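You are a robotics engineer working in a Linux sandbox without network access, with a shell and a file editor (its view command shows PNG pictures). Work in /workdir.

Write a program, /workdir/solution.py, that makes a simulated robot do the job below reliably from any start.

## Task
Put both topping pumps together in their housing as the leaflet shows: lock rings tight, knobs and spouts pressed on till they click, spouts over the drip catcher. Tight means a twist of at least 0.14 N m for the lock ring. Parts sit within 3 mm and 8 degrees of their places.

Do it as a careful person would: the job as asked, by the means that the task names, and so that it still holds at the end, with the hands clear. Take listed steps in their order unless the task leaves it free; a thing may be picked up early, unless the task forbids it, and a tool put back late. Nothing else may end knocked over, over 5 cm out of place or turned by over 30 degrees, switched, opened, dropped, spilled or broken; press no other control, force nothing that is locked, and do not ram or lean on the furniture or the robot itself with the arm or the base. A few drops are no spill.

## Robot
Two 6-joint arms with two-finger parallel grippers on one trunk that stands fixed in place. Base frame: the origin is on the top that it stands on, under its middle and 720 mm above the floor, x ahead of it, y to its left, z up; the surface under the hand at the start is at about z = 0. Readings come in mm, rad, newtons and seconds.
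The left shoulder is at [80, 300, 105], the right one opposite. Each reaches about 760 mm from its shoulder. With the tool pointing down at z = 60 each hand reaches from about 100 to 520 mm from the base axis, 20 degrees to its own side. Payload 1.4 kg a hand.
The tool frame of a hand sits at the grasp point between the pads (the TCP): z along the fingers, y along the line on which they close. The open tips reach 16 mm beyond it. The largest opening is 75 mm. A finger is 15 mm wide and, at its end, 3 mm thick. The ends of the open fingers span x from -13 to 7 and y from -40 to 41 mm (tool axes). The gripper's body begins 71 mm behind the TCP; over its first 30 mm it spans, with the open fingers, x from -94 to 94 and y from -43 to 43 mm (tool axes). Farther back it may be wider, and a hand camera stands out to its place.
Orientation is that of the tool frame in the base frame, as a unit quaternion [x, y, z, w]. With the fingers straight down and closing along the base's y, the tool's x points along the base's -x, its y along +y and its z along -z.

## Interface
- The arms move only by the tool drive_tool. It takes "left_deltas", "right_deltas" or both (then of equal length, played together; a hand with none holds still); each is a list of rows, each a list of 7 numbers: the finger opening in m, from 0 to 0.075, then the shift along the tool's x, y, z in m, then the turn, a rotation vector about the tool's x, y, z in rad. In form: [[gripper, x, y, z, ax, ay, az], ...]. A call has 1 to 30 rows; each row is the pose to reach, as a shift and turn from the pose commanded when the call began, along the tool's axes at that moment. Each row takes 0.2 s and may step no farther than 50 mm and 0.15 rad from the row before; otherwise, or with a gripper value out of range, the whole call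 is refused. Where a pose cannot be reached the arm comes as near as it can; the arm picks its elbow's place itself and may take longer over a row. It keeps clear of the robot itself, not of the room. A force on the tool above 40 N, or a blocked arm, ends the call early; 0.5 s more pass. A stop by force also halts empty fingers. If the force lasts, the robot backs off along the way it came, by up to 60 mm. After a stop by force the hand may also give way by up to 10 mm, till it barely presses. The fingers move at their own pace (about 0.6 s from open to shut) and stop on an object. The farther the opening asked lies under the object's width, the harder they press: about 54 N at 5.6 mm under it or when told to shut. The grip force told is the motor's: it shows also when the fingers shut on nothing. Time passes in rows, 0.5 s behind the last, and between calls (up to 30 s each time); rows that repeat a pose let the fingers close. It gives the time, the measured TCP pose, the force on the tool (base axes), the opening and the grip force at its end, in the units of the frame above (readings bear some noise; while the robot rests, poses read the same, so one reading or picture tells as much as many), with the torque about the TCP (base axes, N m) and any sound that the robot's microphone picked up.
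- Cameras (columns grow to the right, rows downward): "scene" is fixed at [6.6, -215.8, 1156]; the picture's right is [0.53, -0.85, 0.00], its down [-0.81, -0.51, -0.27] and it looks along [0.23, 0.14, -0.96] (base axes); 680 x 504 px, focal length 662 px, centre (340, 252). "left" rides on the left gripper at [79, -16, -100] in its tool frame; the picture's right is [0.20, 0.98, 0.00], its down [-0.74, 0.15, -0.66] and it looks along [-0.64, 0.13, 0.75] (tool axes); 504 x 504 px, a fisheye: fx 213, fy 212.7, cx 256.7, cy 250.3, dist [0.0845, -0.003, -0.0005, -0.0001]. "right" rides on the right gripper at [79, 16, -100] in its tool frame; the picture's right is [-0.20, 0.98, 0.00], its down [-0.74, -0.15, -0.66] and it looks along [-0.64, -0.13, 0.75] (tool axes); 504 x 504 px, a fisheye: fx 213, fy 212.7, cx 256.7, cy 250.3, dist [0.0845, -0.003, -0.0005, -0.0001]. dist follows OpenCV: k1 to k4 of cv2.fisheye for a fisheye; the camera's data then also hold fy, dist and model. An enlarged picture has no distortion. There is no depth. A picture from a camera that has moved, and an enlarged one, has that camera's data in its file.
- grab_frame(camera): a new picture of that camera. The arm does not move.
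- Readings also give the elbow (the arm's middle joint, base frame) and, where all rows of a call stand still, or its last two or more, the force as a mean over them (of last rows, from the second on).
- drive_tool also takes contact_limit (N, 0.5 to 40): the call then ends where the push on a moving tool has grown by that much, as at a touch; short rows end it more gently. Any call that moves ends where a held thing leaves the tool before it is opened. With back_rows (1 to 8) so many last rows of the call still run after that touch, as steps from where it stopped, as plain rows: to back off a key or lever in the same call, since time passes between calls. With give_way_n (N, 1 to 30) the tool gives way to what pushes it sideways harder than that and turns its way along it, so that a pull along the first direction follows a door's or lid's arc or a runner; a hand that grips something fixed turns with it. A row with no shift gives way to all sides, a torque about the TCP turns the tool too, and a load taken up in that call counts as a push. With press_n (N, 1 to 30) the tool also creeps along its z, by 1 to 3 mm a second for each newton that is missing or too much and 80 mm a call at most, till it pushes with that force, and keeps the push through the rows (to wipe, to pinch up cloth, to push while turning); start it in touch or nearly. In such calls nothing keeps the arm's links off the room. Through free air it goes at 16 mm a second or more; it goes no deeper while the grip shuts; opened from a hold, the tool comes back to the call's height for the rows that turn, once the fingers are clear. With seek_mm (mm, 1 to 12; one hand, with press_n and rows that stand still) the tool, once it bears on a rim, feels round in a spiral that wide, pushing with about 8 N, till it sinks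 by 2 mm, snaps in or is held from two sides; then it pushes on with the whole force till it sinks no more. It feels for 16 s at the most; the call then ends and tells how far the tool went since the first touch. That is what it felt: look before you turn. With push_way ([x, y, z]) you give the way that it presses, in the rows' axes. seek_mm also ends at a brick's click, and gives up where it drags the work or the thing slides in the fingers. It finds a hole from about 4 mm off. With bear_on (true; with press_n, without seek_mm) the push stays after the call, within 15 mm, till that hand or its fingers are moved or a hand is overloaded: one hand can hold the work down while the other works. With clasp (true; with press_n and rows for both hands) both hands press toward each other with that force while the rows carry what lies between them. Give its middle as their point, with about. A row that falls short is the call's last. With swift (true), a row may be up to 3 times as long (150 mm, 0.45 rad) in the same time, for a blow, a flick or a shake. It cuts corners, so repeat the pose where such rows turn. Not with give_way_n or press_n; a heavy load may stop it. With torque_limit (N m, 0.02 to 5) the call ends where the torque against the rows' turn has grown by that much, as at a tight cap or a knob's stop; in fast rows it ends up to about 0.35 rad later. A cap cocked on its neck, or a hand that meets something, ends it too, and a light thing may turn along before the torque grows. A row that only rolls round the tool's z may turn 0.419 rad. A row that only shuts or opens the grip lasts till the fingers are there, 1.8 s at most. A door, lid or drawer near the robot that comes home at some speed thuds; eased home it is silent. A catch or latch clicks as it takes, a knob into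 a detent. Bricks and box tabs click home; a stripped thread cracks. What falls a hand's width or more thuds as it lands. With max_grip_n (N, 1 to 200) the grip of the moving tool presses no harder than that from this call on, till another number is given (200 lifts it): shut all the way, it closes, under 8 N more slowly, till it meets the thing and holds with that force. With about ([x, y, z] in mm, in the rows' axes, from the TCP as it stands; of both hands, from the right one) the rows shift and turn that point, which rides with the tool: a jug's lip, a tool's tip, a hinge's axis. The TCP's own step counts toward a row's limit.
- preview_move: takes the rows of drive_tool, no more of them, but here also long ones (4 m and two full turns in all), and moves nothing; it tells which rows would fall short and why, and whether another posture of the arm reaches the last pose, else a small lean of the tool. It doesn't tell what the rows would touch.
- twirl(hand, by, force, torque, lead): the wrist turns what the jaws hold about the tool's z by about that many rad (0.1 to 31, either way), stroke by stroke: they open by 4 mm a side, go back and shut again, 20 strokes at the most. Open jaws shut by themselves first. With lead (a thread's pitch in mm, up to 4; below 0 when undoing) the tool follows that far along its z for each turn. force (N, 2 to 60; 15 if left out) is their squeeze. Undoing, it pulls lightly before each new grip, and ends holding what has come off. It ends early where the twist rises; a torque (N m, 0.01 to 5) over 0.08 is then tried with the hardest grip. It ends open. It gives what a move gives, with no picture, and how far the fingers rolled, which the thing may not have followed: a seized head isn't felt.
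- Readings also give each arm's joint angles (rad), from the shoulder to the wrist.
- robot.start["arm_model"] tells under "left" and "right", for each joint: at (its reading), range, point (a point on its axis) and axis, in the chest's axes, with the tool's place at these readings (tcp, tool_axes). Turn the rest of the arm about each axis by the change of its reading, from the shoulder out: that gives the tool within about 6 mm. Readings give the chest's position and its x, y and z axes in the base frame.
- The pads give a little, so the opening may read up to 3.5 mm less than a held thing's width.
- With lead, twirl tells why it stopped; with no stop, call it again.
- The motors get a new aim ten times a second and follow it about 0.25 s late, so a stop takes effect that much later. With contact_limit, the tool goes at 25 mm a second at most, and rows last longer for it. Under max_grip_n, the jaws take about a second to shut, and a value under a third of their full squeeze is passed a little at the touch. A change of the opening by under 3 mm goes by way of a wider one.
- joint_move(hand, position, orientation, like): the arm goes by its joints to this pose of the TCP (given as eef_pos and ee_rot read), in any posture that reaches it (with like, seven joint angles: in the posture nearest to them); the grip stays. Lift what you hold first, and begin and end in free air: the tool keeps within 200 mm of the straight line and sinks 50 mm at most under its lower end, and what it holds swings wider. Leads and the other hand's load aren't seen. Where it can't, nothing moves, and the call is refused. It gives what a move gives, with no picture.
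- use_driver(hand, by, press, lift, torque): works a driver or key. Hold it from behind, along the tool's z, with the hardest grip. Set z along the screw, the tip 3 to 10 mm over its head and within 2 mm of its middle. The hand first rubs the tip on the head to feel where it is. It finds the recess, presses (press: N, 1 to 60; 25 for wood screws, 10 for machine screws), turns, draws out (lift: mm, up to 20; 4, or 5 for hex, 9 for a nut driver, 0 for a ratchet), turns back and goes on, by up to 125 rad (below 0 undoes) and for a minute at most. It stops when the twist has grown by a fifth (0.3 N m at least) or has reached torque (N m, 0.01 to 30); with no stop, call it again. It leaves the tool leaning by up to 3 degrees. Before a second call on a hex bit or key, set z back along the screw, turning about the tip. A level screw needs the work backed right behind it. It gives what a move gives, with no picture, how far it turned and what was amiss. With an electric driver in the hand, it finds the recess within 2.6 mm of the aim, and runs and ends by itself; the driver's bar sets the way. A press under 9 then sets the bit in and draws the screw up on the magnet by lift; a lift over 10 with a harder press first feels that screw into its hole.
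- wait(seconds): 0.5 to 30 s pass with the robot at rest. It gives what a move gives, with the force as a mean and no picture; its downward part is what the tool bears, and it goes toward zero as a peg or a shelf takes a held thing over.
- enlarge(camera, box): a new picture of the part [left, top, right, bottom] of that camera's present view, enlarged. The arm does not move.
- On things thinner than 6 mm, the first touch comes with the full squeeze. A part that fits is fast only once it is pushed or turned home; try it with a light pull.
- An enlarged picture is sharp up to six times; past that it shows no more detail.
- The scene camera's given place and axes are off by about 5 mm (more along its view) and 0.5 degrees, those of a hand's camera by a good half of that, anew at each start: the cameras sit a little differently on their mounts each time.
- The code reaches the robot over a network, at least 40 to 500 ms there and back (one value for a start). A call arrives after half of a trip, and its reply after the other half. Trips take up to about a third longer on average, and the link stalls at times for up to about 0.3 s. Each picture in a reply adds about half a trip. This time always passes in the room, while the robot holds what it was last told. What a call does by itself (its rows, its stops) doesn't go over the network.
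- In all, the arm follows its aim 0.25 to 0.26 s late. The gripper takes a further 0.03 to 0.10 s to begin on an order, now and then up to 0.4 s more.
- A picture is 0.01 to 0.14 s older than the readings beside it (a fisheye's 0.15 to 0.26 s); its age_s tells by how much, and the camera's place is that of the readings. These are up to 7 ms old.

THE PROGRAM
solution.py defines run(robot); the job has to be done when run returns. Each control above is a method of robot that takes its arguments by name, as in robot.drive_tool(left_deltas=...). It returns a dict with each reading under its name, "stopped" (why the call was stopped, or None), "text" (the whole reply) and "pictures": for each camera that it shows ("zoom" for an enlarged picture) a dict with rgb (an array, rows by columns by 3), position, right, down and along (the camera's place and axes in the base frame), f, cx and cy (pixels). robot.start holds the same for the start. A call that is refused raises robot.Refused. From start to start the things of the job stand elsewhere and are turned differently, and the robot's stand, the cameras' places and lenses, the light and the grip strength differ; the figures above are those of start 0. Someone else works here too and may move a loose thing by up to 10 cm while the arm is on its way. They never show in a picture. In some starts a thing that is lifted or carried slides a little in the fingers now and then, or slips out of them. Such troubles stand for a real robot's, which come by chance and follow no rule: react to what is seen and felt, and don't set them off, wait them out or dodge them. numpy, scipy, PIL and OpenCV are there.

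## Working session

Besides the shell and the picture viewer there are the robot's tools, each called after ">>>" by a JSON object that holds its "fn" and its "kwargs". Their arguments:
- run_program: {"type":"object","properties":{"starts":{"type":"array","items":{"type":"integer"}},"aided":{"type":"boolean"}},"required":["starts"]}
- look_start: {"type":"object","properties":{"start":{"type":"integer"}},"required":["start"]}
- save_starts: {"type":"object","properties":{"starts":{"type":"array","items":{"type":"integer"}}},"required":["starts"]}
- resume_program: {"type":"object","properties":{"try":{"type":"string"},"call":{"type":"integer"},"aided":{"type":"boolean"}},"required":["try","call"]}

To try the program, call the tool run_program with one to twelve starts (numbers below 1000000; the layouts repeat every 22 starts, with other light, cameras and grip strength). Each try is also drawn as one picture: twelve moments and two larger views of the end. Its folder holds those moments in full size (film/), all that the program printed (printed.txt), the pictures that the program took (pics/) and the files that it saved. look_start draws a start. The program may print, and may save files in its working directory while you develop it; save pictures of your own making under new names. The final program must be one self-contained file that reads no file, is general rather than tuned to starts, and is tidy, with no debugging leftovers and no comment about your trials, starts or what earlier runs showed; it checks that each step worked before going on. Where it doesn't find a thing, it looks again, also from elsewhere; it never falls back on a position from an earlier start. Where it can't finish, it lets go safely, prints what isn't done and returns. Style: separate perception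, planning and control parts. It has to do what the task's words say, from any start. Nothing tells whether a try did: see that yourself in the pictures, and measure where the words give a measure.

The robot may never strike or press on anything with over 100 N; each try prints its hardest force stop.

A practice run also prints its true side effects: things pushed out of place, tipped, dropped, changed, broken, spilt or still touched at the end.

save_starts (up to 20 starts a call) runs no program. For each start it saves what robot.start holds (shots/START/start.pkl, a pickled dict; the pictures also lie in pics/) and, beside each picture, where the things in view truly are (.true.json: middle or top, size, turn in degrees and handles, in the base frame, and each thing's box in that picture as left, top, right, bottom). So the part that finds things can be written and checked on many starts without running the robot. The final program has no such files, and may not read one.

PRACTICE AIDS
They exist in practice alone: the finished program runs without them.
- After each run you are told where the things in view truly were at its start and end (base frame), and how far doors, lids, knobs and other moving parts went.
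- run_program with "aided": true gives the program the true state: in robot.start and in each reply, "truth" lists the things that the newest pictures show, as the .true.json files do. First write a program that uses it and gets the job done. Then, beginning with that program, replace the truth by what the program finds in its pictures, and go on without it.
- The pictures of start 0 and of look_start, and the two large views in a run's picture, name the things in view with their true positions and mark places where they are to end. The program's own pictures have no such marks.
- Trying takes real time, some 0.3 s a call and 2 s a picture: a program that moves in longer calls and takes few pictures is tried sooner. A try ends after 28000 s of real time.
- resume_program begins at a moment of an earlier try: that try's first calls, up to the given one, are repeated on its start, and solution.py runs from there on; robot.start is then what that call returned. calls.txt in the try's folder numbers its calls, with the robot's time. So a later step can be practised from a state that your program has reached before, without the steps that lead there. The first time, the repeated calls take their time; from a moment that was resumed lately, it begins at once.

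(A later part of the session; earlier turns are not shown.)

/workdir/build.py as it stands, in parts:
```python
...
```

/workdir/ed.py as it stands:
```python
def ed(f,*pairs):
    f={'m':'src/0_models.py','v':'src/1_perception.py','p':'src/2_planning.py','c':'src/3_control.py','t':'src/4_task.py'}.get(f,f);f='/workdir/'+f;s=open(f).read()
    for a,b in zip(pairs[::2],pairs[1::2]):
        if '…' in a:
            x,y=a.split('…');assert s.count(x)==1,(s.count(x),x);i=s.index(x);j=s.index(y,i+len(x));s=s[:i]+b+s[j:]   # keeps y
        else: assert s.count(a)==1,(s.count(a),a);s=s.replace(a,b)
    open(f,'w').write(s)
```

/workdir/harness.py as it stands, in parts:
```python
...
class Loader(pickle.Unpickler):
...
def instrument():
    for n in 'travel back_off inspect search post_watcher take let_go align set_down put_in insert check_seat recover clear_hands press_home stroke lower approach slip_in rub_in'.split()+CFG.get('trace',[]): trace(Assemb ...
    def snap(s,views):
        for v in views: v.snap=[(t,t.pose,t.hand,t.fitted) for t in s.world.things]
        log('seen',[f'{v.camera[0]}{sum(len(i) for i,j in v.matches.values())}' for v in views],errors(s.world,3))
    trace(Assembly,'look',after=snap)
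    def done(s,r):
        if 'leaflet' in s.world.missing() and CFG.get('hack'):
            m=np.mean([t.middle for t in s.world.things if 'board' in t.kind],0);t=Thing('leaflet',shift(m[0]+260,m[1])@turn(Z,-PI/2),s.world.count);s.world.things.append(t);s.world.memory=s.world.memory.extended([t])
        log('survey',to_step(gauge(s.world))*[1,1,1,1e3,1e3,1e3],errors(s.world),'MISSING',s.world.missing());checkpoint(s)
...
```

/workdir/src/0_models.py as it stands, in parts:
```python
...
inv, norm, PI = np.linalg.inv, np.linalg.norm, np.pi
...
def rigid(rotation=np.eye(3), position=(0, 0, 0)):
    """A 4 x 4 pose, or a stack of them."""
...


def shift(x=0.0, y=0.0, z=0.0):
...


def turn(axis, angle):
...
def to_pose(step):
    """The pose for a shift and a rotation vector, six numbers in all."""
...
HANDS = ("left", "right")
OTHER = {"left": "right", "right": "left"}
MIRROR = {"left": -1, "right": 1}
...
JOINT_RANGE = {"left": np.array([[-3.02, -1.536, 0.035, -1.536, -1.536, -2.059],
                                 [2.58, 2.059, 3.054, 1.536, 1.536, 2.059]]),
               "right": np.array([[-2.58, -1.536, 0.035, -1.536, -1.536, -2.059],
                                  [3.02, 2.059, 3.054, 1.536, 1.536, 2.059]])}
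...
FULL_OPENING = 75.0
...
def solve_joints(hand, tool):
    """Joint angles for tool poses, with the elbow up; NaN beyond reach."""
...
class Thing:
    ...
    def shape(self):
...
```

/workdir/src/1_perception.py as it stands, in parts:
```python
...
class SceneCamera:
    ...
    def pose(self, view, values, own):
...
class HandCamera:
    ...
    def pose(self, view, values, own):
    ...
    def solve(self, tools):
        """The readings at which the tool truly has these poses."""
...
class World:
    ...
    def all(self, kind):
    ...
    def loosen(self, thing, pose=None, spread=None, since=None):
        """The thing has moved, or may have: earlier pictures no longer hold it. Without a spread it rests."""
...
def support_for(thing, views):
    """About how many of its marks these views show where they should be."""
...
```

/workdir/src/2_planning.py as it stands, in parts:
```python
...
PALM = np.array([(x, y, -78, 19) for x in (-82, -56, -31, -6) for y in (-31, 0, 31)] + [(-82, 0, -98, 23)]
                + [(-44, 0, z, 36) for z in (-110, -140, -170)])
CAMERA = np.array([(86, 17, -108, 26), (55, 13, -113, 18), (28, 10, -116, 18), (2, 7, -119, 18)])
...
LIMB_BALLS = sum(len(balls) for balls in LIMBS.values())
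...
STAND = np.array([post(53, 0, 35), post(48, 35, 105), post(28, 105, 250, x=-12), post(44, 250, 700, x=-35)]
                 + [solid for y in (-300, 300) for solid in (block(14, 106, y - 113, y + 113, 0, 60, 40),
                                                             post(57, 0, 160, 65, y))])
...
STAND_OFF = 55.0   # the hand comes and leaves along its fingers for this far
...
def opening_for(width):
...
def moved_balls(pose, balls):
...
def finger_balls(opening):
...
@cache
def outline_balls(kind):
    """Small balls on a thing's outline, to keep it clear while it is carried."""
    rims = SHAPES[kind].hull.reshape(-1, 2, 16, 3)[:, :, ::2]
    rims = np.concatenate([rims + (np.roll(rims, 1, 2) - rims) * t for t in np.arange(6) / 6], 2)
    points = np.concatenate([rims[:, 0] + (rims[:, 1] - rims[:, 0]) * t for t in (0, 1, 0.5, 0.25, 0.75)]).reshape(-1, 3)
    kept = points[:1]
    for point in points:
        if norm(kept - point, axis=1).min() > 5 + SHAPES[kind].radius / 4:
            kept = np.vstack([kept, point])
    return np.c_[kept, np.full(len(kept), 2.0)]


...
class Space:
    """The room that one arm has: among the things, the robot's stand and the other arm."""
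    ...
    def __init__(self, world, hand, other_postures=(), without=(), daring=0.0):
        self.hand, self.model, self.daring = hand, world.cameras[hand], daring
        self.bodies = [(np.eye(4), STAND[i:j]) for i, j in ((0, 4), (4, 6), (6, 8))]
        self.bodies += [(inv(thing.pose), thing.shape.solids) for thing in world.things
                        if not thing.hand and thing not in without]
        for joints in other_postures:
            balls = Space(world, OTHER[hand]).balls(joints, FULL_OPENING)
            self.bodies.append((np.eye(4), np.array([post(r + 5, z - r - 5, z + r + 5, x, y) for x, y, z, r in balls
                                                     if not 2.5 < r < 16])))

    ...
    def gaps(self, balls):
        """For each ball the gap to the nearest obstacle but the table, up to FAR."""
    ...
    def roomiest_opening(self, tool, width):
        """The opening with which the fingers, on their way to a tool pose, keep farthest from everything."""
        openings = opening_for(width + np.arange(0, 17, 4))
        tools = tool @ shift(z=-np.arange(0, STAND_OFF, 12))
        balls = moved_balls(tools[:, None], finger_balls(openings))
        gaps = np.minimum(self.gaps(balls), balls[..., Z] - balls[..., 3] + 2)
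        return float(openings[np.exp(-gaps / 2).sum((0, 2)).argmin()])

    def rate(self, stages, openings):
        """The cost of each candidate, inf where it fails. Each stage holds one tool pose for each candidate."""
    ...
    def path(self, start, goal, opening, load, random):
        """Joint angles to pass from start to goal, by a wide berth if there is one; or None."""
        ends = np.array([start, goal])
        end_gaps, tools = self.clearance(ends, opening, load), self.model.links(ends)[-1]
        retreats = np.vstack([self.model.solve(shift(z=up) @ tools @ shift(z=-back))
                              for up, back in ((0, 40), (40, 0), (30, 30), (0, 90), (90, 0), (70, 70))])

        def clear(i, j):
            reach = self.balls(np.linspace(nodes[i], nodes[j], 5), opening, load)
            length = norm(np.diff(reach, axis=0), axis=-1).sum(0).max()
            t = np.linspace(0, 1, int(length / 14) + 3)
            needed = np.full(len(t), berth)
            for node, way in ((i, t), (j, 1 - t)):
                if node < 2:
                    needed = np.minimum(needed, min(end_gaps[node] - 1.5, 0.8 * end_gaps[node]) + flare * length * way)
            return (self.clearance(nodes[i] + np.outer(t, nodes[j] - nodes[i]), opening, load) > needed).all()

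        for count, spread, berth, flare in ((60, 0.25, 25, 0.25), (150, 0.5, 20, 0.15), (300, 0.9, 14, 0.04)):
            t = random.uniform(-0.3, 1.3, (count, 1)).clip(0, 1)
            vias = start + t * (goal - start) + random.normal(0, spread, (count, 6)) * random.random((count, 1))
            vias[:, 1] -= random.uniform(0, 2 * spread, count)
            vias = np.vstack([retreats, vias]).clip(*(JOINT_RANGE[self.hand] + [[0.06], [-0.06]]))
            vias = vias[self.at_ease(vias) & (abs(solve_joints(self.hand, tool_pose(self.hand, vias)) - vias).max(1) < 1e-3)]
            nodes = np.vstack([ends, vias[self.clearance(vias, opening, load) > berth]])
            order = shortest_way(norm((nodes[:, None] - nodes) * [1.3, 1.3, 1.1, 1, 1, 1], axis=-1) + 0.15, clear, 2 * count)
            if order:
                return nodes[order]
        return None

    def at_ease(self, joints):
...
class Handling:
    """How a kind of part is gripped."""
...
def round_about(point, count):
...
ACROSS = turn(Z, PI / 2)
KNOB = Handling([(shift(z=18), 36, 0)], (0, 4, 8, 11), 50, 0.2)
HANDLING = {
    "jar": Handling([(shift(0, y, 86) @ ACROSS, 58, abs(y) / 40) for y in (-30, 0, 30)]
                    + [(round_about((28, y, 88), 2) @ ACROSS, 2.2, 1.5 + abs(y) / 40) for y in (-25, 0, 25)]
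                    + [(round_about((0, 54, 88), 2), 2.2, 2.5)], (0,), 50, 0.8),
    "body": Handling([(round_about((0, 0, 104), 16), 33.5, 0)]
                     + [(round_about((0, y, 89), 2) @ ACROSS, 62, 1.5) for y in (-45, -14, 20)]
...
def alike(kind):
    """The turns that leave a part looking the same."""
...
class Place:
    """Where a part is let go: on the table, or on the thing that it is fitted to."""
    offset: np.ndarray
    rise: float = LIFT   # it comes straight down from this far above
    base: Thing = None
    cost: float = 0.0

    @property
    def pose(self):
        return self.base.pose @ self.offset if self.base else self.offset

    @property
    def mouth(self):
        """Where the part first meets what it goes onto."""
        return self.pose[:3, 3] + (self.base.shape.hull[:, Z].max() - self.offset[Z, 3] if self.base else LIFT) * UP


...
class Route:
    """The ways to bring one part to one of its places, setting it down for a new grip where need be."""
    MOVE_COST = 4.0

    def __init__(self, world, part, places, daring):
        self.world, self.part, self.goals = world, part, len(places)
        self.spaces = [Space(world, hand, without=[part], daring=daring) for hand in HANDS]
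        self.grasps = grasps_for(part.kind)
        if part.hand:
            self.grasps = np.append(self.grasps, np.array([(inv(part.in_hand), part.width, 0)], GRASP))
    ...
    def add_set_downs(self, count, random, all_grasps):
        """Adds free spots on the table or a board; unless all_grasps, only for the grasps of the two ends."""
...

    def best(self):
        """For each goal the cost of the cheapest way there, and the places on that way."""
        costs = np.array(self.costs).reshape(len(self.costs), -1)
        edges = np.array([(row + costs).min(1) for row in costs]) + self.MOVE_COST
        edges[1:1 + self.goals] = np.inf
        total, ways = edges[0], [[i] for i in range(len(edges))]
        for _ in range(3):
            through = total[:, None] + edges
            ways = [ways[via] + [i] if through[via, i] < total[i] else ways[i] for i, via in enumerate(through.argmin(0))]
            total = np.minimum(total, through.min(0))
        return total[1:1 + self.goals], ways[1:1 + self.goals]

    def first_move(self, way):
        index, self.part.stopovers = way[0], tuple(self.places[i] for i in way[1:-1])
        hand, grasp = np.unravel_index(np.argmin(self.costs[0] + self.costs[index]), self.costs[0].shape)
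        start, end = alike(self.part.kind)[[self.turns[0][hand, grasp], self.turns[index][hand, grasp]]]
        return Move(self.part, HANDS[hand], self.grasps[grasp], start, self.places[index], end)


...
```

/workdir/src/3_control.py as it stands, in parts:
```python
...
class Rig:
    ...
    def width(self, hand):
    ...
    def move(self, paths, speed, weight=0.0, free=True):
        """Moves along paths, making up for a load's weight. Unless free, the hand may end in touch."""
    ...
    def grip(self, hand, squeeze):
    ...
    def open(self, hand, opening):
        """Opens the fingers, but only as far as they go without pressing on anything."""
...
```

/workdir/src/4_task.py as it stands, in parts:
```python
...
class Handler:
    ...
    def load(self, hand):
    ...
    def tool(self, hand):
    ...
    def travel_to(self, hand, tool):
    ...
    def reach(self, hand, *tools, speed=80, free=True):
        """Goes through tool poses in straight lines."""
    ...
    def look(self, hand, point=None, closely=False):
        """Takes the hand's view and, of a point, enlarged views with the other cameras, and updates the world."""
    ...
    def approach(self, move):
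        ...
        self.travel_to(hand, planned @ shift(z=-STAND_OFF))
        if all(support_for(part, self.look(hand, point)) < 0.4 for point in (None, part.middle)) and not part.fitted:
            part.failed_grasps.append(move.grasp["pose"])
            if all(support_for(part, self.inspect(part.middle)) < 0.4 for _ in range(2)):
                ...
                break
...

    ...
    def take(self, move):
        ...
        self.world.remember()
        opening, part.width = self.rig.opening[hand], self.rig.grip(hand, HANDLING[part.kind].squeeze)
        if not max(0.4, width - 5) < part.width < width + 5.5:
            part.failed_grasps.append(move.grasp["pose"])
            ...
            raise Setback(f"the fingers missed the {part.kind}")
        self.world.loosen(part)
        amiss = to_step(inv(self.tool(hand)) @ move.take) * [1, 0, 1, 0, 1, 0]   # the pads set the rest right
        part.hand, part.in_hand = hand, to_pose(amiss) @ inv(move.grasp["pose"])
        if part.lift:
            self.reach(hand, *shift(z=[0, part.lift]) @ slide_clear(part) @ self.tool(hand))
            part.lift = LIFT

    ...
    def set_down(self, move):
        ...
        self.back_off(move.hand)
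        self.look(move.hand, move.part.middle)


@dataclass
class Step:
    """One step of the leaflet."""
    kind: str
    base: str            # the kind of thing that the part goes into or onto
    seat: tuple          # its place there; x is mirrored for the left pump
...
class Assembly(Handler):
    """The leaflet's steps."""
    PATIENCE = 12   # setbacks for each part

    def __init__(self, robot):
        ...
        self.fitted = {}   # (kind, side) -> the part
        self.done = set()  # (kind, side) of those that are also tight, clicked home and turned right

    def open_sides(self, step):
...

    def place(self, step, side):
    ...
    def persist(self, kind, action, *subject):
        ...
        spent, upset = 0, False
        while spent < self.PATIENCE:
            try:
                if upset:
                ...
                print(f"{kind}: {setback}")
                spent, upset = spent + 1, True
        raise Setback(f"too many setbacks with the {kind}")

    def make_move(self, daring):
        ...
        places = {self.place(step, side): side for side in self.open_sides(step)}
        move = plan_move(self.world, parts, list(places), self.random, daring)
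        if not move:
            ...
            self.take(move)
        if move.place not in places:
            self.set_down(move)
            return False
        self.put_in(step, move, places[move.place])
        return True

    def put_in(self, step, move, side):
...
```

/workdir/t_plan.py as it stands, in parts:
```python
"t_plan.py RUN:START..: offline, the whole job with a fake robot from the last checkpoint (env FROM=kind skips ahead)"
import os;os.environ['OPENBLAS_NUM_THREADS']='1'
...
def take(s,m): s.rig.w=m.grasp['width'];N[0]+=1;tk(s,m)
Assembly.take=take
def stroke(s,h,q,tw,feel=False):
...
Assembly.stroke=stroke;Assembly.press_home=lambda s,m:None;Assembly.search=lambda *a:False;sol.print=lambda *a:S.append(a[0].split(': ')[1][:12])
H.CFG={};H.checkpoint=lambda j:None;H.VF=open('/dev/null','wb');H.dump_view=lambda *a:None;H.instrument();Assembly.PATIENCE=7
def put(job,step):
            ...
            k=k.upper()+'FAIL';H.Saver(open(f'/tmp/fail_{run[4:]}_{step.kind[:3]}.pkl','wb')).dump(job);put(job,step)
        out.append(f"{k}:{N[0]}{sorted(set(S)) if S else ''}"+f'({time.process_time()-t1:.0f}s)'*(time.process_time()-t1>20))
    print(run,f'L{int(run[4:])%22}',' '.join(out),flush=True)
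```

```bash
cd /workdir; cat ta.log | cut -c1-250; top -bn1 | head -14 | tail -8 | cut -c1-90; cat label.log | cut -c1-120; ls -t /tmp/plan_* | head -4
```

```text
019:89 L1 jar:2 bod:2 BALFAIL:1['no grasp was'](37s) spr:2 plu:2 rin/25/27:2 bro:1 red:2 spo:7(31s) cat:2['there is no '](30s)
019:90 L2 jar:2 bod:2 bal:2 spr:2 plu:2 rin/26/24:3 bro:1 red:1 spo:6 CATFAIL:1['there is no '](36s)
019:92 L4 jar:3 bod:2 bal:2 spr:2 plu:2 rin/32/32:2 bro:1 red:1 spo:7(21s) cat:2['there is no ']
019:95 L7 jar:2 bod:3 bal:2 spr:2 plu:2 rin/25/23:2 bro:3['no grasp was'] red:1 spo:5 cat:2
019:96 L8 jar:2 bod:2 bal:2 spr:2 plu:2 rin/32/27:2 bro:1 red:1 spo:4 cat:2
019:100 L12 jar:2 bod:3 bal:2 spr:2 plu:3 rin/32/27:2 bro:1 red:1 spo:6(21s) cat:1
018:49 L5 jar:2 bod:2 bal:2 spr:2 plu:2 rin/25/27:2 bro:1 red:1 spo:5 cat:2['there is no ']
  PID USER      PR  NI    VIRT    RES    SHR S  %CPU  %MEM     TIME+ COMMAND
 4241 agent     35  15  601520 396228  42596 R  49.5   9.7 289:15.85 python3.13
 4254 agent     35  15  603132 379376  24076 R  49.5   9.3 289:28.27 python3.13
 8815 agent     20   0  441596 130432  47416 R  49.5   3.2   7:48.20 python3.13
 8816 agent     20   0  432368 121224  47448 R  49.5   3.0   7:46.87 python3.13
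    1 root      10 -10   68116  15112  10180 S   0.0   0.4   1:44.45 process_a+
    2 root      20   0       0      0      0 S   0.0   0.0   0:00.00 kthreadd
    3 root      20   0       0      0      0 S   0.0   0.0   0:00.00 pool_work+
leaflet [ 614. -130.   -9.] 0.14 {'bro': 0.35, 'red': 0.05} 019:89 119 views 289 crops 4919 labels
leaflet [625. 183.  -3.] 0.14 {'bro': 0.33, 'red': 0.07} 019:90 84 views 225 crops 3817 labels
leaflet [ 599. -238.   -7.] 0.14 {'red': 0.02, 'bro': 0.32} 019:92 84 views 231 crops 4111 labels
leaflet [599. 162.  -7.] 0.16 {'red': 0.06, 'bro': 0.31} 019:95 85 views 220 crops 3618 labels
leaflet [ 605. -207.   -3.] 0.14 {'bro': 0.38, 'red': 0.06} 019:96 90 views 228 crops 3883 labels
leaflet [ 611. -129.   -3.] 0.15 {'bro': 0.3, 'red': 0.04} 019:100 87 views 226 crops 3892 labels
leaflet [577. -63.   3.] 0.15 {'red': 0.05, 'bro': 0.35} 019:101 89 views 241 crops 3885 labels
leaflet [612.  92.   6.] 0.15 {'bro': 0.32, 'red': 0.01} 019:103 93 views 240 crops 4252 labels
leaflet [ 612. -204.  -14.] 0.14 {'bro': 0.34, 'red': 0.03} 019:104 105 views 274 crops 4161 labels
leaflet [ 595. -223.   -1.] 0.15 {'bro': 0.37, 'red': 0.09} 019:106 106 views 272 crops 4482 labels
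leaflet [ 630. -195.    0.] 0.14 {'bro': 0.33, 'red': 0.04} 019:107 182 views 441 crops 5977 labels
leaflet [610. 152.  -4.] 0.15 {'bro': 0.06} 019:109 174 views 438 crops 6629 labels
/tmp/plan_6.txt
/tmp/plan_66.txt
/tmp/plan_3.txt
/tmp/plan_64.txt
```

```bash
cd /workdir; grep "plan \|SETB" /tmp/plan_90.txt | cut -c1-150 | grep -A30 "spout" | head -12;  grep "plan \|SETB" /tmp/plan_92.txt | cut -c1-150 | grep -A30 "spout" | head -12; sleep 200; cat /tmp/bash_jobs.1000/0a5d2bb19ac3/stdout; tail -4 ta.log
```

```text
 252  543.0  plan <spout right from [157.  85.   8.] to [302. 124. 117.] w17.0 g[ 9. -0. 18.] gz[-1.  0.  0.] tilt 4/90> 3.8s
 266  579.6  plan <spout left from [317. 548.   8.] to [169. 406.  12.] w17.0 g[-10.6   0.   15.2] gz[1.  0.  0.3] tilt 10/9> 2.0s
 281  609.4  plan <spout left from [156. 445.   8.] to [  87. -119.   12.] w17.0 g[-12.1  -3.2  18. ] gz[ 1.   0.3 -0. ] tilt 17/17> 2.0s
 296  647.4  plan <spout right from [115. -91.   8.] to [ 306. -134.   20.] w17.0 g[-11.7  -3.1  14.8] gz[0.9 0.2 0.3] tilt 18/18> 2.1s
 311  675.6  plan <spout right from [ 341. -113.   15.] to [ 364. -126.   20.] w17.0 g[-10.6   0.   15.2] gz[1.  0.  0.3] tilt 9/9> 2.0s
 325  698.2  plan <spout left from [375. -88.  15.] to [303. 228. 117.] w17.0 g[-10.5  -2.8  24.3] gz[ 0.8  0.2 -0.5] tilt 39/60> 1.9s
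 339  729.0  plan <catcher right from [ 385. -255.    9.] to [240. 176.   6.] w40.4 g[  0.  -11.1  22.8] gz[-0.  -0.2 -1. ] tilt 11/10> 0.2s
 344  744.8   SETBACK there is no clear way
 344  744.8  plan <catcher right from [ 385. -255.    9.] to [240. 176.   6.] w40.4 g[  0.  -11.1  22.8] gz[-0.  -0.2 -1. ] tilt 9/10> 0.2s
 346  752.0   SETBACK there is no clear way
 346  752.0  plan <catcher right from [ 385. -255.    9.] to [240. 176.   6.] w40.4 g[  0.  -11.1  22.8] gz[-0.  -0.2 -1. ] tilt 9/10> 0.2s
 346  752.0   SETBACK there is no clear way
 251  531.2  plan <spout left from [188.  75.  19.] to [116. 127.  12.] w17.0 g[-8.7  0.  15.7] gz[1.  0.  0.3] tilt 19/9> 4.6s
 266  563.6  plan <spout left from [143.  97.   8.] to [ 308. -164.  117.] w17.0 g[-11.   0.  18.] gz[1. 0. 0.] tilt 6/90> 4.0s
 280  591.6  plan <spout right from [ 142. -385.    8.] to [373.  12.  20.] w17.0 g[11.7  3.1 21.2] gz[-0.9 -0.3 -0.3] tilt 25/25> 2.3s
 295  625.4  plan <spout left from [341. -12.  15.] to [324.  11.  20.] w17.0 g[11.  0. 18.] gz[-1.  0. -0.] tilt 6/6> 2.1s
 310  653.4  plan <spout left from [288.  -6.  15.] to [375. 101.  20.] w17.0 g[11.  0. 18.] gz[-1.  0. -0.] tilt 6/6> 2.1s
 324  679.8  plan <spout left from [393.  65.  15.] to [371.   7.  20.] w17.0 g[11.  0. 18.] gz[-1.  0. -0.] tilt 6/6> 2.3s
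 337  700.8  plan <spout right from [362. -32.  15.] to [ 300. -267.  117.] w17.0 g[10.5 -2.8 24.3] gz[-0.8  0.2 -0.5] tilt 39/60> 1.8s
 351  732.6  plan <catcher right from [ 340. -771.    9.] to [ 164. -635.    0.] w52.0 g[ 5.5  0.  21.5] gz[-0.5  0.  -0.9] tilt 30/30> 0.6s
 365  756.8  plan <catcher right from [ 164. -635.    8.] to [ 242. -211.    6.] w2.0 g[14.5 25.  22.5] gz[-0.5  0.  -0.9] tilt 30/30> 0.2s
 371  772.4   SETBACK there is no clear way
 371  772.4  plan <catcher right from [ 164. -635.    8.] to [ 242. -211.    6.] w2.0 g[14.5 25.  22.5] gz[-0.5  0.  -0.9] tilt 30/30> 0.2s
sol.py 507752
019:101 L13 jar:2 bod:2 bal:2 spr:2 plu:2 rin/19/21:2 bro:1 red:1 spo:4(20s) cat:1
019:103 L15 jar:2 bod:2 bal:2 spr:2 plu:2 rin/19/13:2 bro:1 red:1 spo:4 cat:2
019:104 L16 jar:2 bod:4 bal:2 spr:2 plu:2 rin/27/32:2 bro:1 red:1 spo:6(20s) cat:2
019:106 L18 jar:2 bod:3 bal:2 spr:2 plu:2 rin/32/32:3 bro:1 red:1 spo:6(20s) cat:1['there is no ']
019:107 L19 jar:2 bod:2 bal:2 spr:2 plu:2 rin/22/18:2 bro:6 red:1 spo:5(20s) cat:2
019:109 L21 jar:2 bod:2 BALFAIL:1['no grasp was'](35s) spr:2 plu:2 rin/25/23:2 bro:1 REDFAIL:0['the red knob'] spo:6 CATFAIL:1['there is no '](36s)
017:80 L14 jar:2 bod:2 bal:2 spr:2 plu:2 rin/19/25:2 bro:1 red:1 SPOFAIL:4['no grasp was'](44s) cat:2
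016:64 L20 jar:2 bod:3 bal:2 spr:2 plu:2 rin/23/21:2 bro:1 REDFAIL:0['the red knob'] SPOFAIL:1['no grasp was'](30s) cat:1
013:3 L3 jar:2 bod:2 bal:2 spr:2 plu:2 rin/26/27:2 bro:1 red:1 spo:6 cat:2
013:6 L6 jar:2 bod:2 bal:2 spr:2 plu:2 rin/28/32:2 bro:1 REDFAIL:0['the red knob'] spo:5['no grasp was'](22s) cat:1['there is no ']
013:10 L10 jar:2 bod:2 bal:2 spr:2 plu:2 rin/25/19:2 bro:2 red:1 spo:5['no grasp was'](26s) cat:1['there is no ']
019:89 L1 jar:2 bod:2 BALFAIL:1['no grasp was'](37s) spr:2 plu:2 rin/25/27:2 bro:1 red:2 spo:7(31s) cat:2['there is no '](30s)
019:90 L2 jar:2 bod:2 bal:2 spr:2 plu:2 rin/26/24:3 bro:1 red:1 spo:6 CATFAIL:1['there is no '](36s)
019:92 L4 jar:3 bod:2 bal:2 spr:2 plu:2 rin/32/32:2 bro:1 red:1 spo:7(21s) cat:2['there is no ']
019:95 L7 jar:2 bod:3 bal:2 spr:2 plu:2 rin/25/23:2 bro:3['no grasp was'] red:1 spo:5 cat:2
019:96 L8 jar:2 bod:2 bal:2 spr:2 plu:2 rin/32/27:2 bro:1 red:1 spo:4 cat:2
019:100 L12 jar:2 bod:3 bal:2 spr:2 plu:3 rin/32/27:2 bro:1 red:1 spo:6(21s) cat:1
018:49 L5 jar:2 bod:2 bal:2 spr:2 plu:2 rin/25/27:2 bro:1 red:1 spo:5 cat:2['there is no ']
018:66 L0 jar:2 bod:3 bal:2['no grasp was'](35s) spr:2 plu:2 rin/23/20:2 bro:1 red:1 SPOFAIL:4['no grasp was'](49s) cat:1
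018:77 L11 jar:2 bod:2 bal:2 spr:2 PLUFAIL:1['the plunger '] RINFAIL:1['no grasp was'](36s) bro:1 red:1 spo:2 cat:1
018:66 L0 jar:2 bod:3 bal:2['no grasp was'](35s) spr:2 plu:2 rin/23/20:2 bro:1 red:1 SPOFAIL:4['no grasp was'](49s) cat:1
018:77 L11 jar:2 bod:2 bal:2 spr:2 PLUFAIL:1['the plunger '] RINFAIL:1['no grasp was'](36s) bro:1 red:1 spo:2 cat:1
018:83 L17 jar:2 bod:3 bal:2 spr:2 plu:2 rin/28/23:2 bro:1 red:1 spo:6['no grasp was'](35s) cat:1
017:75 L9 jar:2 bod:2 bal:2 spr:2 plu:2 rin/25/26:2 bro:1 red:1 spo:8(26s) cat:1
```

```bash
cd /workdir; cat > t_fail.py <<'E'
"t_fail.py 80_spo ...: feasible grasps at the start and the goals of a failed offline plan"
import os;os.environ['OPENBLAS_NUM_THREADS']='1'
import sys,harness as H,sol;from sol import *
def get(n):
    job=H.load(f'/tmp/fail_{n}.pkl');step=[s for s in STEPS if s.kind[:3]==n[-3:]][0]
    return job,step,[p for p in job.world.all(step.kind) if not p.fitted],[job.place(step,s) for s in job.open_sides(step)]
if __name__=='__main__':
  for n in sys.argv[1:]:
    job,step,parts,places=get(n)
    for p in parts:
        print(n,p.middle,'up',p.pose[Z,:3].round(2),'goal',[q.pose[:3,3] for q in places],end=' ')
        for d in (0,3,6,10):
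            r=Route(job.world,p,places,d);print(f'| d{d}',*np.isfinite(r.costs).sum(2)[:1+len(places)],end=' ')
        print('holders',len(r.places)-1-len(places))
E
python3 t_fail.py 89_bal 109_bal 77_rin 80_spo 64_spo 66_spo; cat t_g7.py | head -30 | cut -c1-220
```

```text
from sol import *
import pickle
rows=pickle.load(open('guard_rows.pkl','rb'))
class M:
    def __init__(s,h): s.h=h
    def links(s,j): return link_poses(s.h,j)
class Wd: cameras={h:M(h) for h in HANDS};things=[]
sp={h:Space(Wd,h) for h in HANDS}
L=np.array([r[3] for r in rows]);G=[]
for h,q,w,l in rows:
    B=sp[h].balls(q,75.);g=sp[h].gaps(B[:-2]).min()
    hand,limbs=B[:-LIMB_BALLS],B[-8:]
    d=norm(hand[:,None,:3]-limbs[:,:3],axis=-1)-hand[:,3:]-limbs[:,3]
    G.append((g,d.min(),*np.unravel_index(d.argmin(),d.shape),d[:,4:].min()))
G=np.array(G)
print('blocked',np.percentile(G[L==1,0],[5,50,80,90,95]).round(),'free',np.percentile(G[L!=1,0],[.2,1,3,10]).round())
print(G[(L==1)&(G[:,0]>5)].round().astype(int).tolist())
print(np.percentile(G[L!=1,1],[0,.2,1,3,10]).round(),np.percentile(G[L!=1,4],[0,.2,1,3,10]).round())Traceback (most recent call last):
  File "/workdir/t_fail.py", line 9, in <module>
    job,step,parts,places=get(n)
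                          ~~~^^^
  File "/workdir/t_fail.py", line 5, in get
    job=H.load(f'/tmp/fail_{n}.pkl');step=[s for s in STEPS if s.kind[:3]==n[-3:]][0]
  File "/workdir/harness.py", line 65, in load
    def load(path): return Loader(open(path,'rb')).load()
                           ~~~~~~~~~~~~~~~~~~~~~~~~~~~~^^
AttributeError: Can't get attribute 'Fake' on <module '__main__' from '/workdir/t_fail.py'>
```

```bash
cd /workdir; sed -i 's/^def get(n):/class Fake: pass\nsys.modules["__main__"].Fake=Fake\ndef get(n):/' t_fail.py; python3 t_fail.py 89_bal 109_bal 77_rin 80_spo 64_spo 66_spo; cat x_guard.py | cut -c1-200 | head -30; grep -n "base" models.py | cut -c1-260 | head -4
```

```text
89_bal [ 131.  -317.6    7.9] up [ 0. -0.  1.] goal [array([ 353.1, -180.5,  148. ])] | d0 [0 0] [4 4] | d3 [0 0] [4 4] | d6 [0 0] [4 4] | d10 [0 4] [4 4] holders 0
109_bal [ 60.2 180.9   8.1] up [-0.  0.  1.] goal [array([366. , 114.8, 148. ])] | d0 [0 0] [4 4] | d3 [0 0] [4 4] | d6 [0 0] [4 4] | d10 [0 2] [4 4] holders 0
77_rin [ 441.4 -196.5    8.9] up [0. 0. 1.] goal [array([ 345.1, -177.5,  134. ])] | d0 [0 0] [20 55] | d3 [0 0] [22 55] | d6 [0 5] [22 55] | d10 [ 0 14] [22 55] holders 0
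80_spo [273.8 386.5  35.6] up [-0.  0.  1.] goal [array([353. ,  65.4, 117.4])] | d0 [337   0] [262  72] | d3 [356   0] [267  89] | d6 [365   0] [274 103] | d10 [377   3] [279 118] holders 16
64_spo [294.1 162.2   9.1] up [ 1.   0.  -0.1] goal [array([295.3,  78.9, 117.4])] | d0 [2 0] [285 244] | d3 [10  2] [292 247] | d6 [20  5] [311 255] | d10 [32  8] [320 259] holders 11
66_spo [141.8 -46.    7.5] up [ 1.   0.  -0.1] goal [array([300.1,  30.7, 117.4])] | d0 [17 16] [313 256] | d3 [27 23] [322 260] | d6 [32 31] [343 267] | d10 [43 44] [357 271] holders 17
from sol import *
import pickle,time,os
def go(job,W,log):
    rig=job.rig;rng=np.random.default_rng();out=open('guard.pkl','wb');t0=time.time()
    rig.move({hand: [np.r_[rig.joints(hand)[0], 0.1, 1.1, 1.45, 0, rig.joints(hand)[5]], mirrored(hand, ASIDE)] for hand in HANDS}, 200)
    for h in HANDS:
        home=mirrored(h,[0,0.1,1.1,1.45,0,0]);rig.move({h:[home]},200);S=Space(job.world,h);t0=time.time()
        while time.time()-t0<100:
            T=shift(*rng.uniform([-40,-500,12],[220,500,110]))@turn(Z,rng.uniform(0,7))@turn(Y,PI-rng.uniform(0,1))@turn(Z,rng.uniform(0,7))
            q=solve_joints(h,T)
            if joint_room(h,q)<.05: continue
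            g=S.gaps(S.balls(q,75.)[:-2]).min()
            if not -15<g<45: continue
            top=q+rng.normal(0,.15,6)+[0,-.25,-.35,0,0,0];top=top.clip(*(JOINT_RANGE[h]+[[.06],[-.06]]))
            J=np.vstack([np.linspace(home,top,9)[1:],np.linspace(top,q,23)[1:]])
            if S.gaps(S.balls(J[:8],75.)[:,:-2]).min()<39: continue
            st=to_step(inv(tool_pose(h,rig.aim[h]))@tool_pose(h,J));w=rng.choice([30,75])
            try: r=W._r.preview_move(**{h+'_deltas':np.c_[np.full(30,w/1e3),st[:,:3]/1e3,st[:,3:]].tolist()})
            except W.Refused as e: log(e);continue
            pickle.dump((h,J,w,r['text']),out);out.flush()
        rig.move({h:[mirrored(h,ASIDE)]},200)
46:    base={'blue':'board','teal':'board','red':'knob','brown':'knob'}.get(kind,kind)
47:    p=NS(par or PAR.get(base,{}));M=[]
49:    if base=='housing':
57:    if base=='jar':
```

```bash
cd /workdir; grep "plan \|SETB" /tmp/plan_80.txt | cut -c1-150 | grep -A30 "spout" | head -9; cat > t_tmp.py <<'E'
from t_fail import *
for n in ('80_spo','66_spo'):
    job,step,parts,places=get(n);r=Route(job.world,parts[0],places,0);C=np.array(r.costs);print(r.best())
    G=r.grasps
    for h in (0,1):
        for i in np.argsort(C[1,h])[:400:40]:
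            if np.isfinite(C[1,h,i]): print(h,round(C[1,h,i],1),G[i]['width'],G[i]['pose'][:3,3],'z',G[i]['pose'][:3,2],'x',G[i]['pose'][:3,0],'hold',C[2:,h,i].min().round(1))
    print([(p.pose[:2,3].round(),np.isfinite(c).sum(1)) for p,c in zip(r.places[2::4],C[2::4])])
E
python3 t_tmp.py
```

```text
 239  470.2  plan <spout right from [ 146. -107.    8.] to [ 309. -110.   20.] w17.0 g[11. -0. 18.] gz[-1.  0.  0.] tilt 6/6> 4.8s
 254  506.0  plan <spout right from [ 345. -127.   16.] to [251.  82. 117.] w17.0 g[ 9.9  0.  25.7] gz[-0.8  0.  -0.6] tilt 44/52> 3.9s
 268  539.8  plan _ 4.2s
 269  542.2  SETBACK no grasp was found
 269  542.2  plan _ 4.4s
 270  544.0  SETBACK no grasp was found
 270  544.0  plan _ 4.3s
 271  545.6  SETBACK no grasp was found
 271  545.6  plan _ 4.6s
(array([5.1]), [[1]])
0 0.5 12.0 [  0.5 -18.7  50.1] z [-0.2  0.3 -0.9] x [0.1 0.9 0.3] hold 2.0
0 1.0 12.0 [  2.7 -24.2  58.8] z [-0.2  0.5 -0.8] x [0.1 0.9 0.5] hold 2.5
0 1.3 12.0 [-0.  -8.8 42.8] z [ 0.   0.7 -0.7] x [0.  0.7 0.7] hold 3.1
0 1.6 12.0 [-0.  -1.  35.7] z [ 0.   0.5 -0.9] x [-0.  -0.9 -0.5] hold 1.5
0 2.1 12.0 [ -0.  -19.4  49.7] z [ 0.   0.7 -0.7] x [-0.  -0.7 -0.7] hold 2.5
0 2.6 12.0 [  3.1 -18.   60.4] z [-0.2  0.  -1. ] x [-0. -1. -0.] hold 1.3
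0 3.7 12.0 [ -0.  -25.8  52.8] z [ 0.   0.9 -0.5] x [-0.  -0.5 -0.9] hold 4.7
1 1.1 12.0 [  0.9 -17.3  49.9] z [-0.5 -0.3 -0.8] x [-0.2  0.9 -0.3] hold 2.5
1 2.8 12.0 [ 0.   5.5 43.5] z [-0.  -0.5 -0.9] x [ 0.   0.9 -0.5] hold 2.8
[(array([295., 407.]), array([293,   0])), (array([295., 407.]), array([345,   0])), (array([ 291., -259.]), array([ 70, 278])), (array([ 291., -259.]), array([ 84, 275]))]
(array([inf]), [[1]])
0 0.5 12.0 [ -0.5 -18.7  50.1] z [ 0.2  0.3 -0.9] x [ 0.1 -0.9 -0.3] hold 2.0
0 1.2 12.0 [ -2.1 -24.8  56.7] z [ 0.2  0.6 -0.8] x [-0.2  0.8  0.6] hold 2.6
0 1.5 12.0 [-0.  -5.5 41.1] z [ 0.   0.6 -0.8] x [0.  0.8 0.6] hold 2.5
0 1.7 12.0 [  1.9 -27.9  55.8] z [-0.2  0.8 -0.6] x [0.2 0.6 0.8] hold 3.3
0 2.0 12.0 [ -2.7 -18.   59. ] z [ 0.2  0.  -1. ] x [-0. -1. -0.] hold 1.2
0 2.4 12.0 [ -7.4 -21.8  55.5] z [ 0.7  0.3 -0.7] x [ 0.2 -0.9 -0.2] hold 3.0
0 2.9 17.0 [-0.  -9.9 25.7] z [ 0.   0.8 -0.6] x [-0.  -0.6 -0.8] hold 5.1
0 3.9 12.0 [ -2.6 -27.5  53.1] z [ 0.2  0.9 -0.4] x [ 0.4 -0.5 -0.8] hold 5.3
1 0.6 12.0 [  0.5 -18.7  50.1] z [-0.2  0.3 -0.9] x [-0.1 -0.9 -0.3] hold 1.0
1 1.4 12.0 [  1.9 -25.8  55.8] z [-0.2  0.7 -0.7] x [0.2 0.7 0.7] hold 3.8
1 1.7 12.0 [-0.  -1.2 35.6] z [ 0.   0.6 -0.8] x [0.  0.8 0.6] hold 2.3
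1 1.9 12.0 [  0.8 -19.2  49.7] z [-0.4  0.6 -0.7] x [-0.3 -0.8 -0.5] hold 2.9
1 2.3 17.0 [-0.  -8.8 26.8] z [ 0.   0.7 -0.7] x [-0.  -0.7 -0.7] hold 4.1
1 2.9 12.0 [ -0.  -27.9  56. ] z [ 0.   0.8 -0.6] x [-0.  -0.6 -0.8] hold 4.5
1 4.0 12.0 [ -1.4 -27.5  53.6] z [ 0.1  0.9 -0.5] x [ 0.2 -0.5 -0.8] hold 5.1
[(array([293., 318.]), array([275,  30])), (array([293., 318.]), array([524,  37])), (array([293., 318.]), array([537,  35])), (array([ 299., -354.]), array([ 10, 350])), (array([ 299., -354.]), array([ 27, 338]))]
```

```bash
cd /workdir; cat > e.py <<'E'
from ed import ed
ed('p','''@cache
def outline_balls''','''def least_gap(balls, others):
    apart = np.sqrt(abs((balls[..., None, :3] ** 2).sum(-1) + (others[..., None, :, :3] ** 2).sum(-1)
                        - 2 * balls[..., :3] @ np.swapaxes(others[..., :3], -1, -2)))
    return (apart - balls[..., 3:] - others[..., None, :, 3]).min((-1, -2))


def swept_balls(hand, tool, openings, ways):
    """The hand at some openings, and at some distances on its way to a tool pose."""
    balls = np.vstack([*finger_balls(np.array(openings)), PALM, CAMERA * [1, MIRROR[hand], 1, 1]])
    return moved_balls(tool @ shift(z=-np.array(ways)), balls).reshape(-1, 4)


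@cache
def outline_balls''',
'''        self.bodies = [(np.eye(4), STAND[i:j]) for i, j in ((0, 4), (4, 6), (6, 8))]
''','''        self.bodies = [(np.eye(4), STAND[i:j] - daring * (np.arange(7) > 2)) for i, j in ((0, 4), (4, 6), (6, 8))]
''',
'''            balls = Space(world, OTHER[hand]).balls(joints, FULL_OPENING)
''','''            load = next((thing for thing in world.things if thing.hand == OTHER[hand]), None)
            balls = Space(world, OTHER[hand]).balls(joints, FULL_OPENING, load)
''',
'''        hand, limbs = balls[:, :-LIMB_BALLS], balls[:, -8:]…        return np.where(small''','''        from_itself = least_gap(balls[:, :-LIMB_BALLS], balls[:, -8:]) + 5
''',
'''        retreats = np.vstack([self.model.solve(shift(z=up)…
        def clear''','''        retreats = [shift(z=up) @ tools @ shift(z=-back)
                    for up, back in ((0, 40), (40, 0), (30, 30), (0, 90), (90, 0), (70, 70))]
''',
'''            vias = np.vstack([retreats, vias]).clip(*(JOINT_RANGE[self.hand] + [[0.06], [-0.06]]))
''','''            sidesteps = [shift(*way) @ tools for way in random.uniform([-110, -110, 0], [110, 110, 60], (count // 12, 3))]
            vias = np.vstack([self.model.solve(np.vstack(retreats + sidesteps)), vias])
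            vias = vias.clip(*(JOINT_RANGE[self.hand] + [[0.06], [-0.06]]))
''',
'''KNOB = Handling([(shift(z=18), 36, 0)]''','''KNOB = Handling([(shift(z=18), 36, 0), (shift(z=5), 18, 0.5)]''',
''' -1.6)],
''',''' -1.6)]
                      + [(shift(0, -44, 48.3) @ turn(Y, roll) @ round_about((0, 0, 0), 2) @ ACROSS, 12, 7)
                         for roll in (1.6, -1.6)],
''',
'''    """Where a part is let go: on the table, or on the thing that it is fitted to."""''','''    """Where a part is let go: on the table, on the thing that it is fitted to, or in the other hand."""''',
'''    cost: float = 0.0

    @property
    def pose''','''    cost: float = 0.0
    next_grasp: np.void = None   # with which the other hand takes it

    @property
    def pose''',
'''setting it down for a new grip where need be''','''with stopovers for a new grip where need be''',
'''    def best(self):''','''    def add_hand_overs(self, giver, random):
        """Adds places where one hand, with a grasp of the start, passes the part to the other, with one of a goal."""
        ends, pairs = [self.costs[0][giver], np.min(self.costs[1:1 + self.goals], axis=0)[1 - giver]], []
        for chance in np.linspace(0.3, 1.5, 40) if np.isfinite(ends).any(1).all() else ():
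            picks = np.argmin(ends - chance * random.gumbel(size=np.shape(ends)), axis=1)
            grasps = self.grasps[picks]
            grasps["pose"][1] = random.choice(alike(self.part.kind)) @ grasps["pose"][1]
            swept = [[swept_balls(HANDS[hand], grasp["pose"], grasp["width"] + np.array([0, 12, 24]), ways)
                      for ways in ([0], [0, 20, 40])] for hand, grasp in zip((giver, 1 - giver), grasps)]
            gap = min(least_gap(swept[0][0], swept[1][1]), least_gap(swept[0][1], swept[1][0]))
            if gap > 5:
                crowding = 8 * np.exp(-gap / 6)
                pairs.append((ends[0][picks[0]] + ends[1][picks[1]] + crowding, crowding, picks, grasps))
        for _, crowding, picks, grasps in sorted(pairs, key=lambda pair: pair[0])[:3]:
            pose, cost = self.meeting([self.spaces[giver], self.spaces[1 - giver]], grasps, random)
            self.places.append(Place(pose, 0.0, next_grasp=grasps[1]))
            self.costs.append(np.full_like(self.costs[0], np.inf))
            self.costs[-1][[giver, 1 - giver], picks] = (self.HAND_OVER_COST + cost + crowding + grasps["cost"]) / 2
            self.turns.append(0 * self.turns[0])

    def meeting(self, spaces, grasps, random, count=2000):
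        """A pose of the part in the air at which two hands can have these grasps, and its cost."""
        poses = rigid(Rotation.random(count, random).as_matrix(), random.uniform([200, -130, 130], [450, 130, 380], (count, 3)))
        for space, grasp in zip(spaces, grasps):
            poses = poses[space.at_ease(solve_joints(space.hand, poses @ grasp["pose"]))]
        if not len(poses := poses[:30]):
            return np.eye(4), np.inf
        cost, arms = np.zeros(len(poses)), []
        for space, grasp in zip(spaces, grasps):
            tools = poses @ grasp["pose"]
            cost += 3 * space.rate([tools, tools @ shift(z=-STAND_OFF)], np.full(len(poses), FULL_OPENING))
            cost += 0.5 * (1 + (tools @ space.model.mount)[:, Z, Z])   # the cameras take their bearings from the table
            arms.append(space.balls(space.model.solve(tools), FULL_OPENING))
        room = np.min([least_gap(arms[0], arms[1][:, -LIMB_BALLS:]), least_gap(arms[1], arms[0][:, -LIMB_BALLS:]),
                       spaces[0].gaps(moved_balls(poses, outline_balls(self.part.kind))).min(1)], axis=0)
        cost[room < 30] = np.inf
        return poses[cost.argmin()], cost.min()

    def best(self):''',
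'''        index, self.part.stopovers = way[0], tuple(self.places[i] for i in way[1:-1])
''','''        index, later = way[0], [self.places[i] for i in way[1:-1]]
        self.part.stopovers = tuple(place for place in later if place.next_grasp is None)
''',
'''def plan_move(world…def plan_touch_up''','''def plan_move(world, parts, places, random):
    """The first move of the cheapest way to bring one of the parts to one of the places, or None.

    The berth round the hand is cut down only as far as there is no other way."""
    for daring in (0, 2, 4, 7):
        routes = [Route(world, part, places, daring) for part in parts]
        hopeful = [route for route in routes if np.isfinite(route.costs[0]).any()]
        for effort, good_enough in enumerate((12, 15, 17, 20, 24, 28, 34, 60)):
            for route in hopeful * (effort > 0):
                route.add_set_downs(10, random, all_grasps=effort > 3)
                for giver in range(len(HANDS)):
                    route.add_hand_overs(giver, random)
            totals, ways = zip(*[route.best() for route in routes])
            totals = np.array(totals)
            left_over = totals[::-1, ::-1].clip(0, 16) if totals.shape == (2, 2) else 0
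            part, place = np.unravel_index(np.argmin(1.1 * totals + left_over), totals.shape)
            if totals[part, place] < good_enough:
                return routes[part].first_move(ways[part][place])
    return None


''')
ed('t','''        move = plan_move(self.world, parts, list(places), self.random, daring)''','''        move = plan_move(self.world, parts, list(places), self.random)''',
'''        if move.place not in places:
            self.set_down(move)
            return False
        self.put_in(step, move, places[move.place])
        return True
''','''        if move.place in places:
            self.put_in(step, move, places[move.place])
        elif move.place.next_grasp is None:
            self.set_down(move)
        else:
            self.hand_over(move)
        return move.place in places
''',
'''        if all(support_for(part, self.look(hand, point)) < 0.4 for point in (None, part.middle)) and not part.fitted:
''','''        unseen = all(support_for(part, self.look(hand, point, closely=True)) < 0.4 for point in (None, part.middle))
        if unseen and not (part.fitted or part.hand):
''',
'''        self.world.loosen(part)
        amiss =''','''        if giver := part.hand:
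            self.rig.open(giver, opening_for(self.rig.width(giver) + 8))
        self.world.loosen(part)
        amiss =''',
'''        opening, part.width = self.rig.opening[hand], self.rig.grip(hand, HANDLING[part.kind].squeeze)
        if not max(0.4, width - 5) < part.width < width + 5.5:''','''        opening = self.rig.opening[hand]
        if not max(0.4, width - 5) < self.rig.grip(hand, HANDLING[part.kind].squeeze) < width + 5.5:''',
'''        part.hand, part.in_hand = hand, to_pose(amiss) @ inv(move.grasp["pose"])
        if part.lift:
''','''        part.hand, part.in_hand, part.width = hand, to_pose(amiss) @ inv(move.grasp["pose"]), self.rig.width(hand)
        if giver:
            self.reach(giver, self.tool(giver) @ shift(z=-STAND_OFF))
        elif part.lift:
''',
'''        self.look(move.hand, move.part.middle)

''','''        self.look(move.hand, move.part.middle)

    def hand_over(self, move):
        self.travel_to(move.hand, move.give)
        self.look(move.hand, move.place.pose[:3, 3])
        self.take(replace(move, hand=OTHER[move.hand], grasp=move.place.next_grasp, start_turn=np.eye(4)))

''',
'''    PATIENCE = 12   # setbacks for each part
''','''    PATIENCE = 14   # setbacks for each part; for all together five times as many
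''',
'''        self.done = set()  #''','''        self.setbacks = 0
        self.done = set()  #''',
'''        while spent < self.PATIENCE:
''','''        while spent < (self.PATIENCE if self.setbacks < 5 * self.PATIENCE or kind == "hands" else 0):
''',
'''                spent, upset = spent + 1, True
''','''                spent, upset, self.setbacks = spent + 1, True, self.setbacks + 1
''')
ed('p','''        return float(openings[np.exp(-gaps / 2).sum((0, 2)).argmin()])''','''        return float(openings[np.argmin(np.exp(-gaps / 2).sum((0, 2)) - 1e-6 * openings)])''')
ed('t_plan.py','Assembly.take=take','''Assembly.take=take;sd=Assembly.set_down;ho=Assembly.hand_over;Assembly.setbacks=0
def set_down(s,m): sd(s,m);m.part.pose=m.place.pose@m.end_turn@shift(*np.random.normal(0,1,3)*(abs(m.place.pose[Z,:3])<.5));S.append('H'if m.place.base else 't')
def hand_over(s,m): m.part.pose=m.place.pose;ho(s,m);S.append('X')
Assembly.set_down=set_down;Assembly.hand_over=hand_over''','''{N[0]}{sorted(set(S)) if S else ''}''','''{','.join(S)}''','''[:12])''','''[:8])''','PATIENCE=7','PATIENCE=4','''        out.append(f"{k}''','''        if S or 'FAIL' in k: out.append(f"{k}''')
ed('harness.py','slip_in rub_in','slip_in rub_in hand_over','def load(path): return Loader(open(path,\'rb\')).load()','def load(path): Assembly.setbacks=0;return Loader(open(path,\'rb\')).load()')
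E
python3 e.py; sed -n '/^def block/,/^def post/p' src/0_models.py | head -6; python3 build.py; time python3 t_plan.py 019:95 2>&1 | tail -8 | cut -c1-200; grep "plan \|SETB" /tmp/plan_95.txt | cut -c13-150 | tail -12
```

```text
def block(x0, x1, y0, y1, z0, z1, rounding=0.0):
    """A solid: its middle, its half sizes and the radius of its upright edges."""
    return [(x0 + x1) / 2, (y0 + y1) / 2, (z0 + z1) / 2, abs(x1 - x0) / 2, (y1 - y0) / 2, (z1 - z0) / 2, rounding]


def post(radius, z0, z1, x=0.0, y=0.0):
sol.py 512610
                             ~~^^^^^^^^
  File "/workdir/sol.py", line 1468, in plan_move
    route.add_hand_overs(giver, random)
    ~~~~~~~~~~~~~~~~~~~~^^^^^^^^^^^^^^^
  File "/workdir/sol.py", line 1416, in add_hand_overs
    self.costs[-1][[giver, 1 - giver], picks] = (self.HAND_OVER_COST + cost + crowding + grasps["cost"]) / 2
                                                 ^^^^^^^^^^^^^^^^^^^
AttributeError: 'Route' object has no attribute 'HAND_OVER_COST'
 plan <jar right from [ 515. -120.   55.] to [253. 130.  12.] w2.2 g[ 0. 54. 88.] gz[ 0.5  0.  -0.9] tilt 28/30> 0.1s
 plan <body left from [384. -30.  65.] to [234. 233.  26.] w33.5 g[  0.    3.  109.2] gz[-0.  -0.5 -0.9] tilt 30/30> 1.1s
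 plan <body left from [269. 354.  65.] to [459. 155.   0.] w33.5 g[ -2.1  -2.1 109.2] gz[ 0.4  0.4 -0.9] tilt 30/30> 0.9s
 plan <body left from [458. 139.  57.] to [237. 129.  26.] w33.5 g[  0.    3.7 108.7] gz[-0.  -0.6 -0.8] tilt 38/38> 0.6s
 plan <ball left from [433. 241.   8.] to [237. 129. 148.] w16.0 g[-0.   0.  18.5] gz[ 0.  0. -1.] tilt 0/25> 0.2s
 plan <ball left from [525. 527.   7.] to [234. 233. 148.] w16.0 g[-0.  0. 20.] gz[ 0.  0. -1.] tilt 25/25> 0.1s
 plan <spring left from [377. 490.  43.] to [237. 129. 118.] w23.5 g[ 0.  0. 58.] gz[ 0.3  0.  -0.9] tilt 20/20> 1.0s
 plan <spring left from [243.  38.  43.] to [234. 233. 118.] w23.5 g[ 0.  0. 58.] gz[ 0.3  0.  -0.9] tilt 19/20> 0.4s
 plan <plunger left from [ 182. -231.   42.] to [234. 233. 104.] w10.0 g[ 0.  0. 70.] gz[ 0.5  0.  -0.9] tilt 30/30> 1.1s
 plan <plunger right from [ 97. 192.  42.] to [237. 129. 104.] w10.0 g[-5.5  0.  77.1] gz[ 0.6  0.  -0.8] tilt 38/38> 0.4s
 plan <ring left from [116. 472.   9.] to [237. 129. 134.] w46.0 g[-3.4  0.  18.4] gz[ 0.3  0.  -0.9] tilt 20/20> 0.4s
 plan <ring left from [ 344. -153.   19.] to [234. 233. 134.] w46.0 g[-5.   0.  17.7] gz[ 0.5  0.  -0.9] tilt 30/30> 0.1s
real	0m13.644s
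user	0m12.795s
sys	0m0.326s
```

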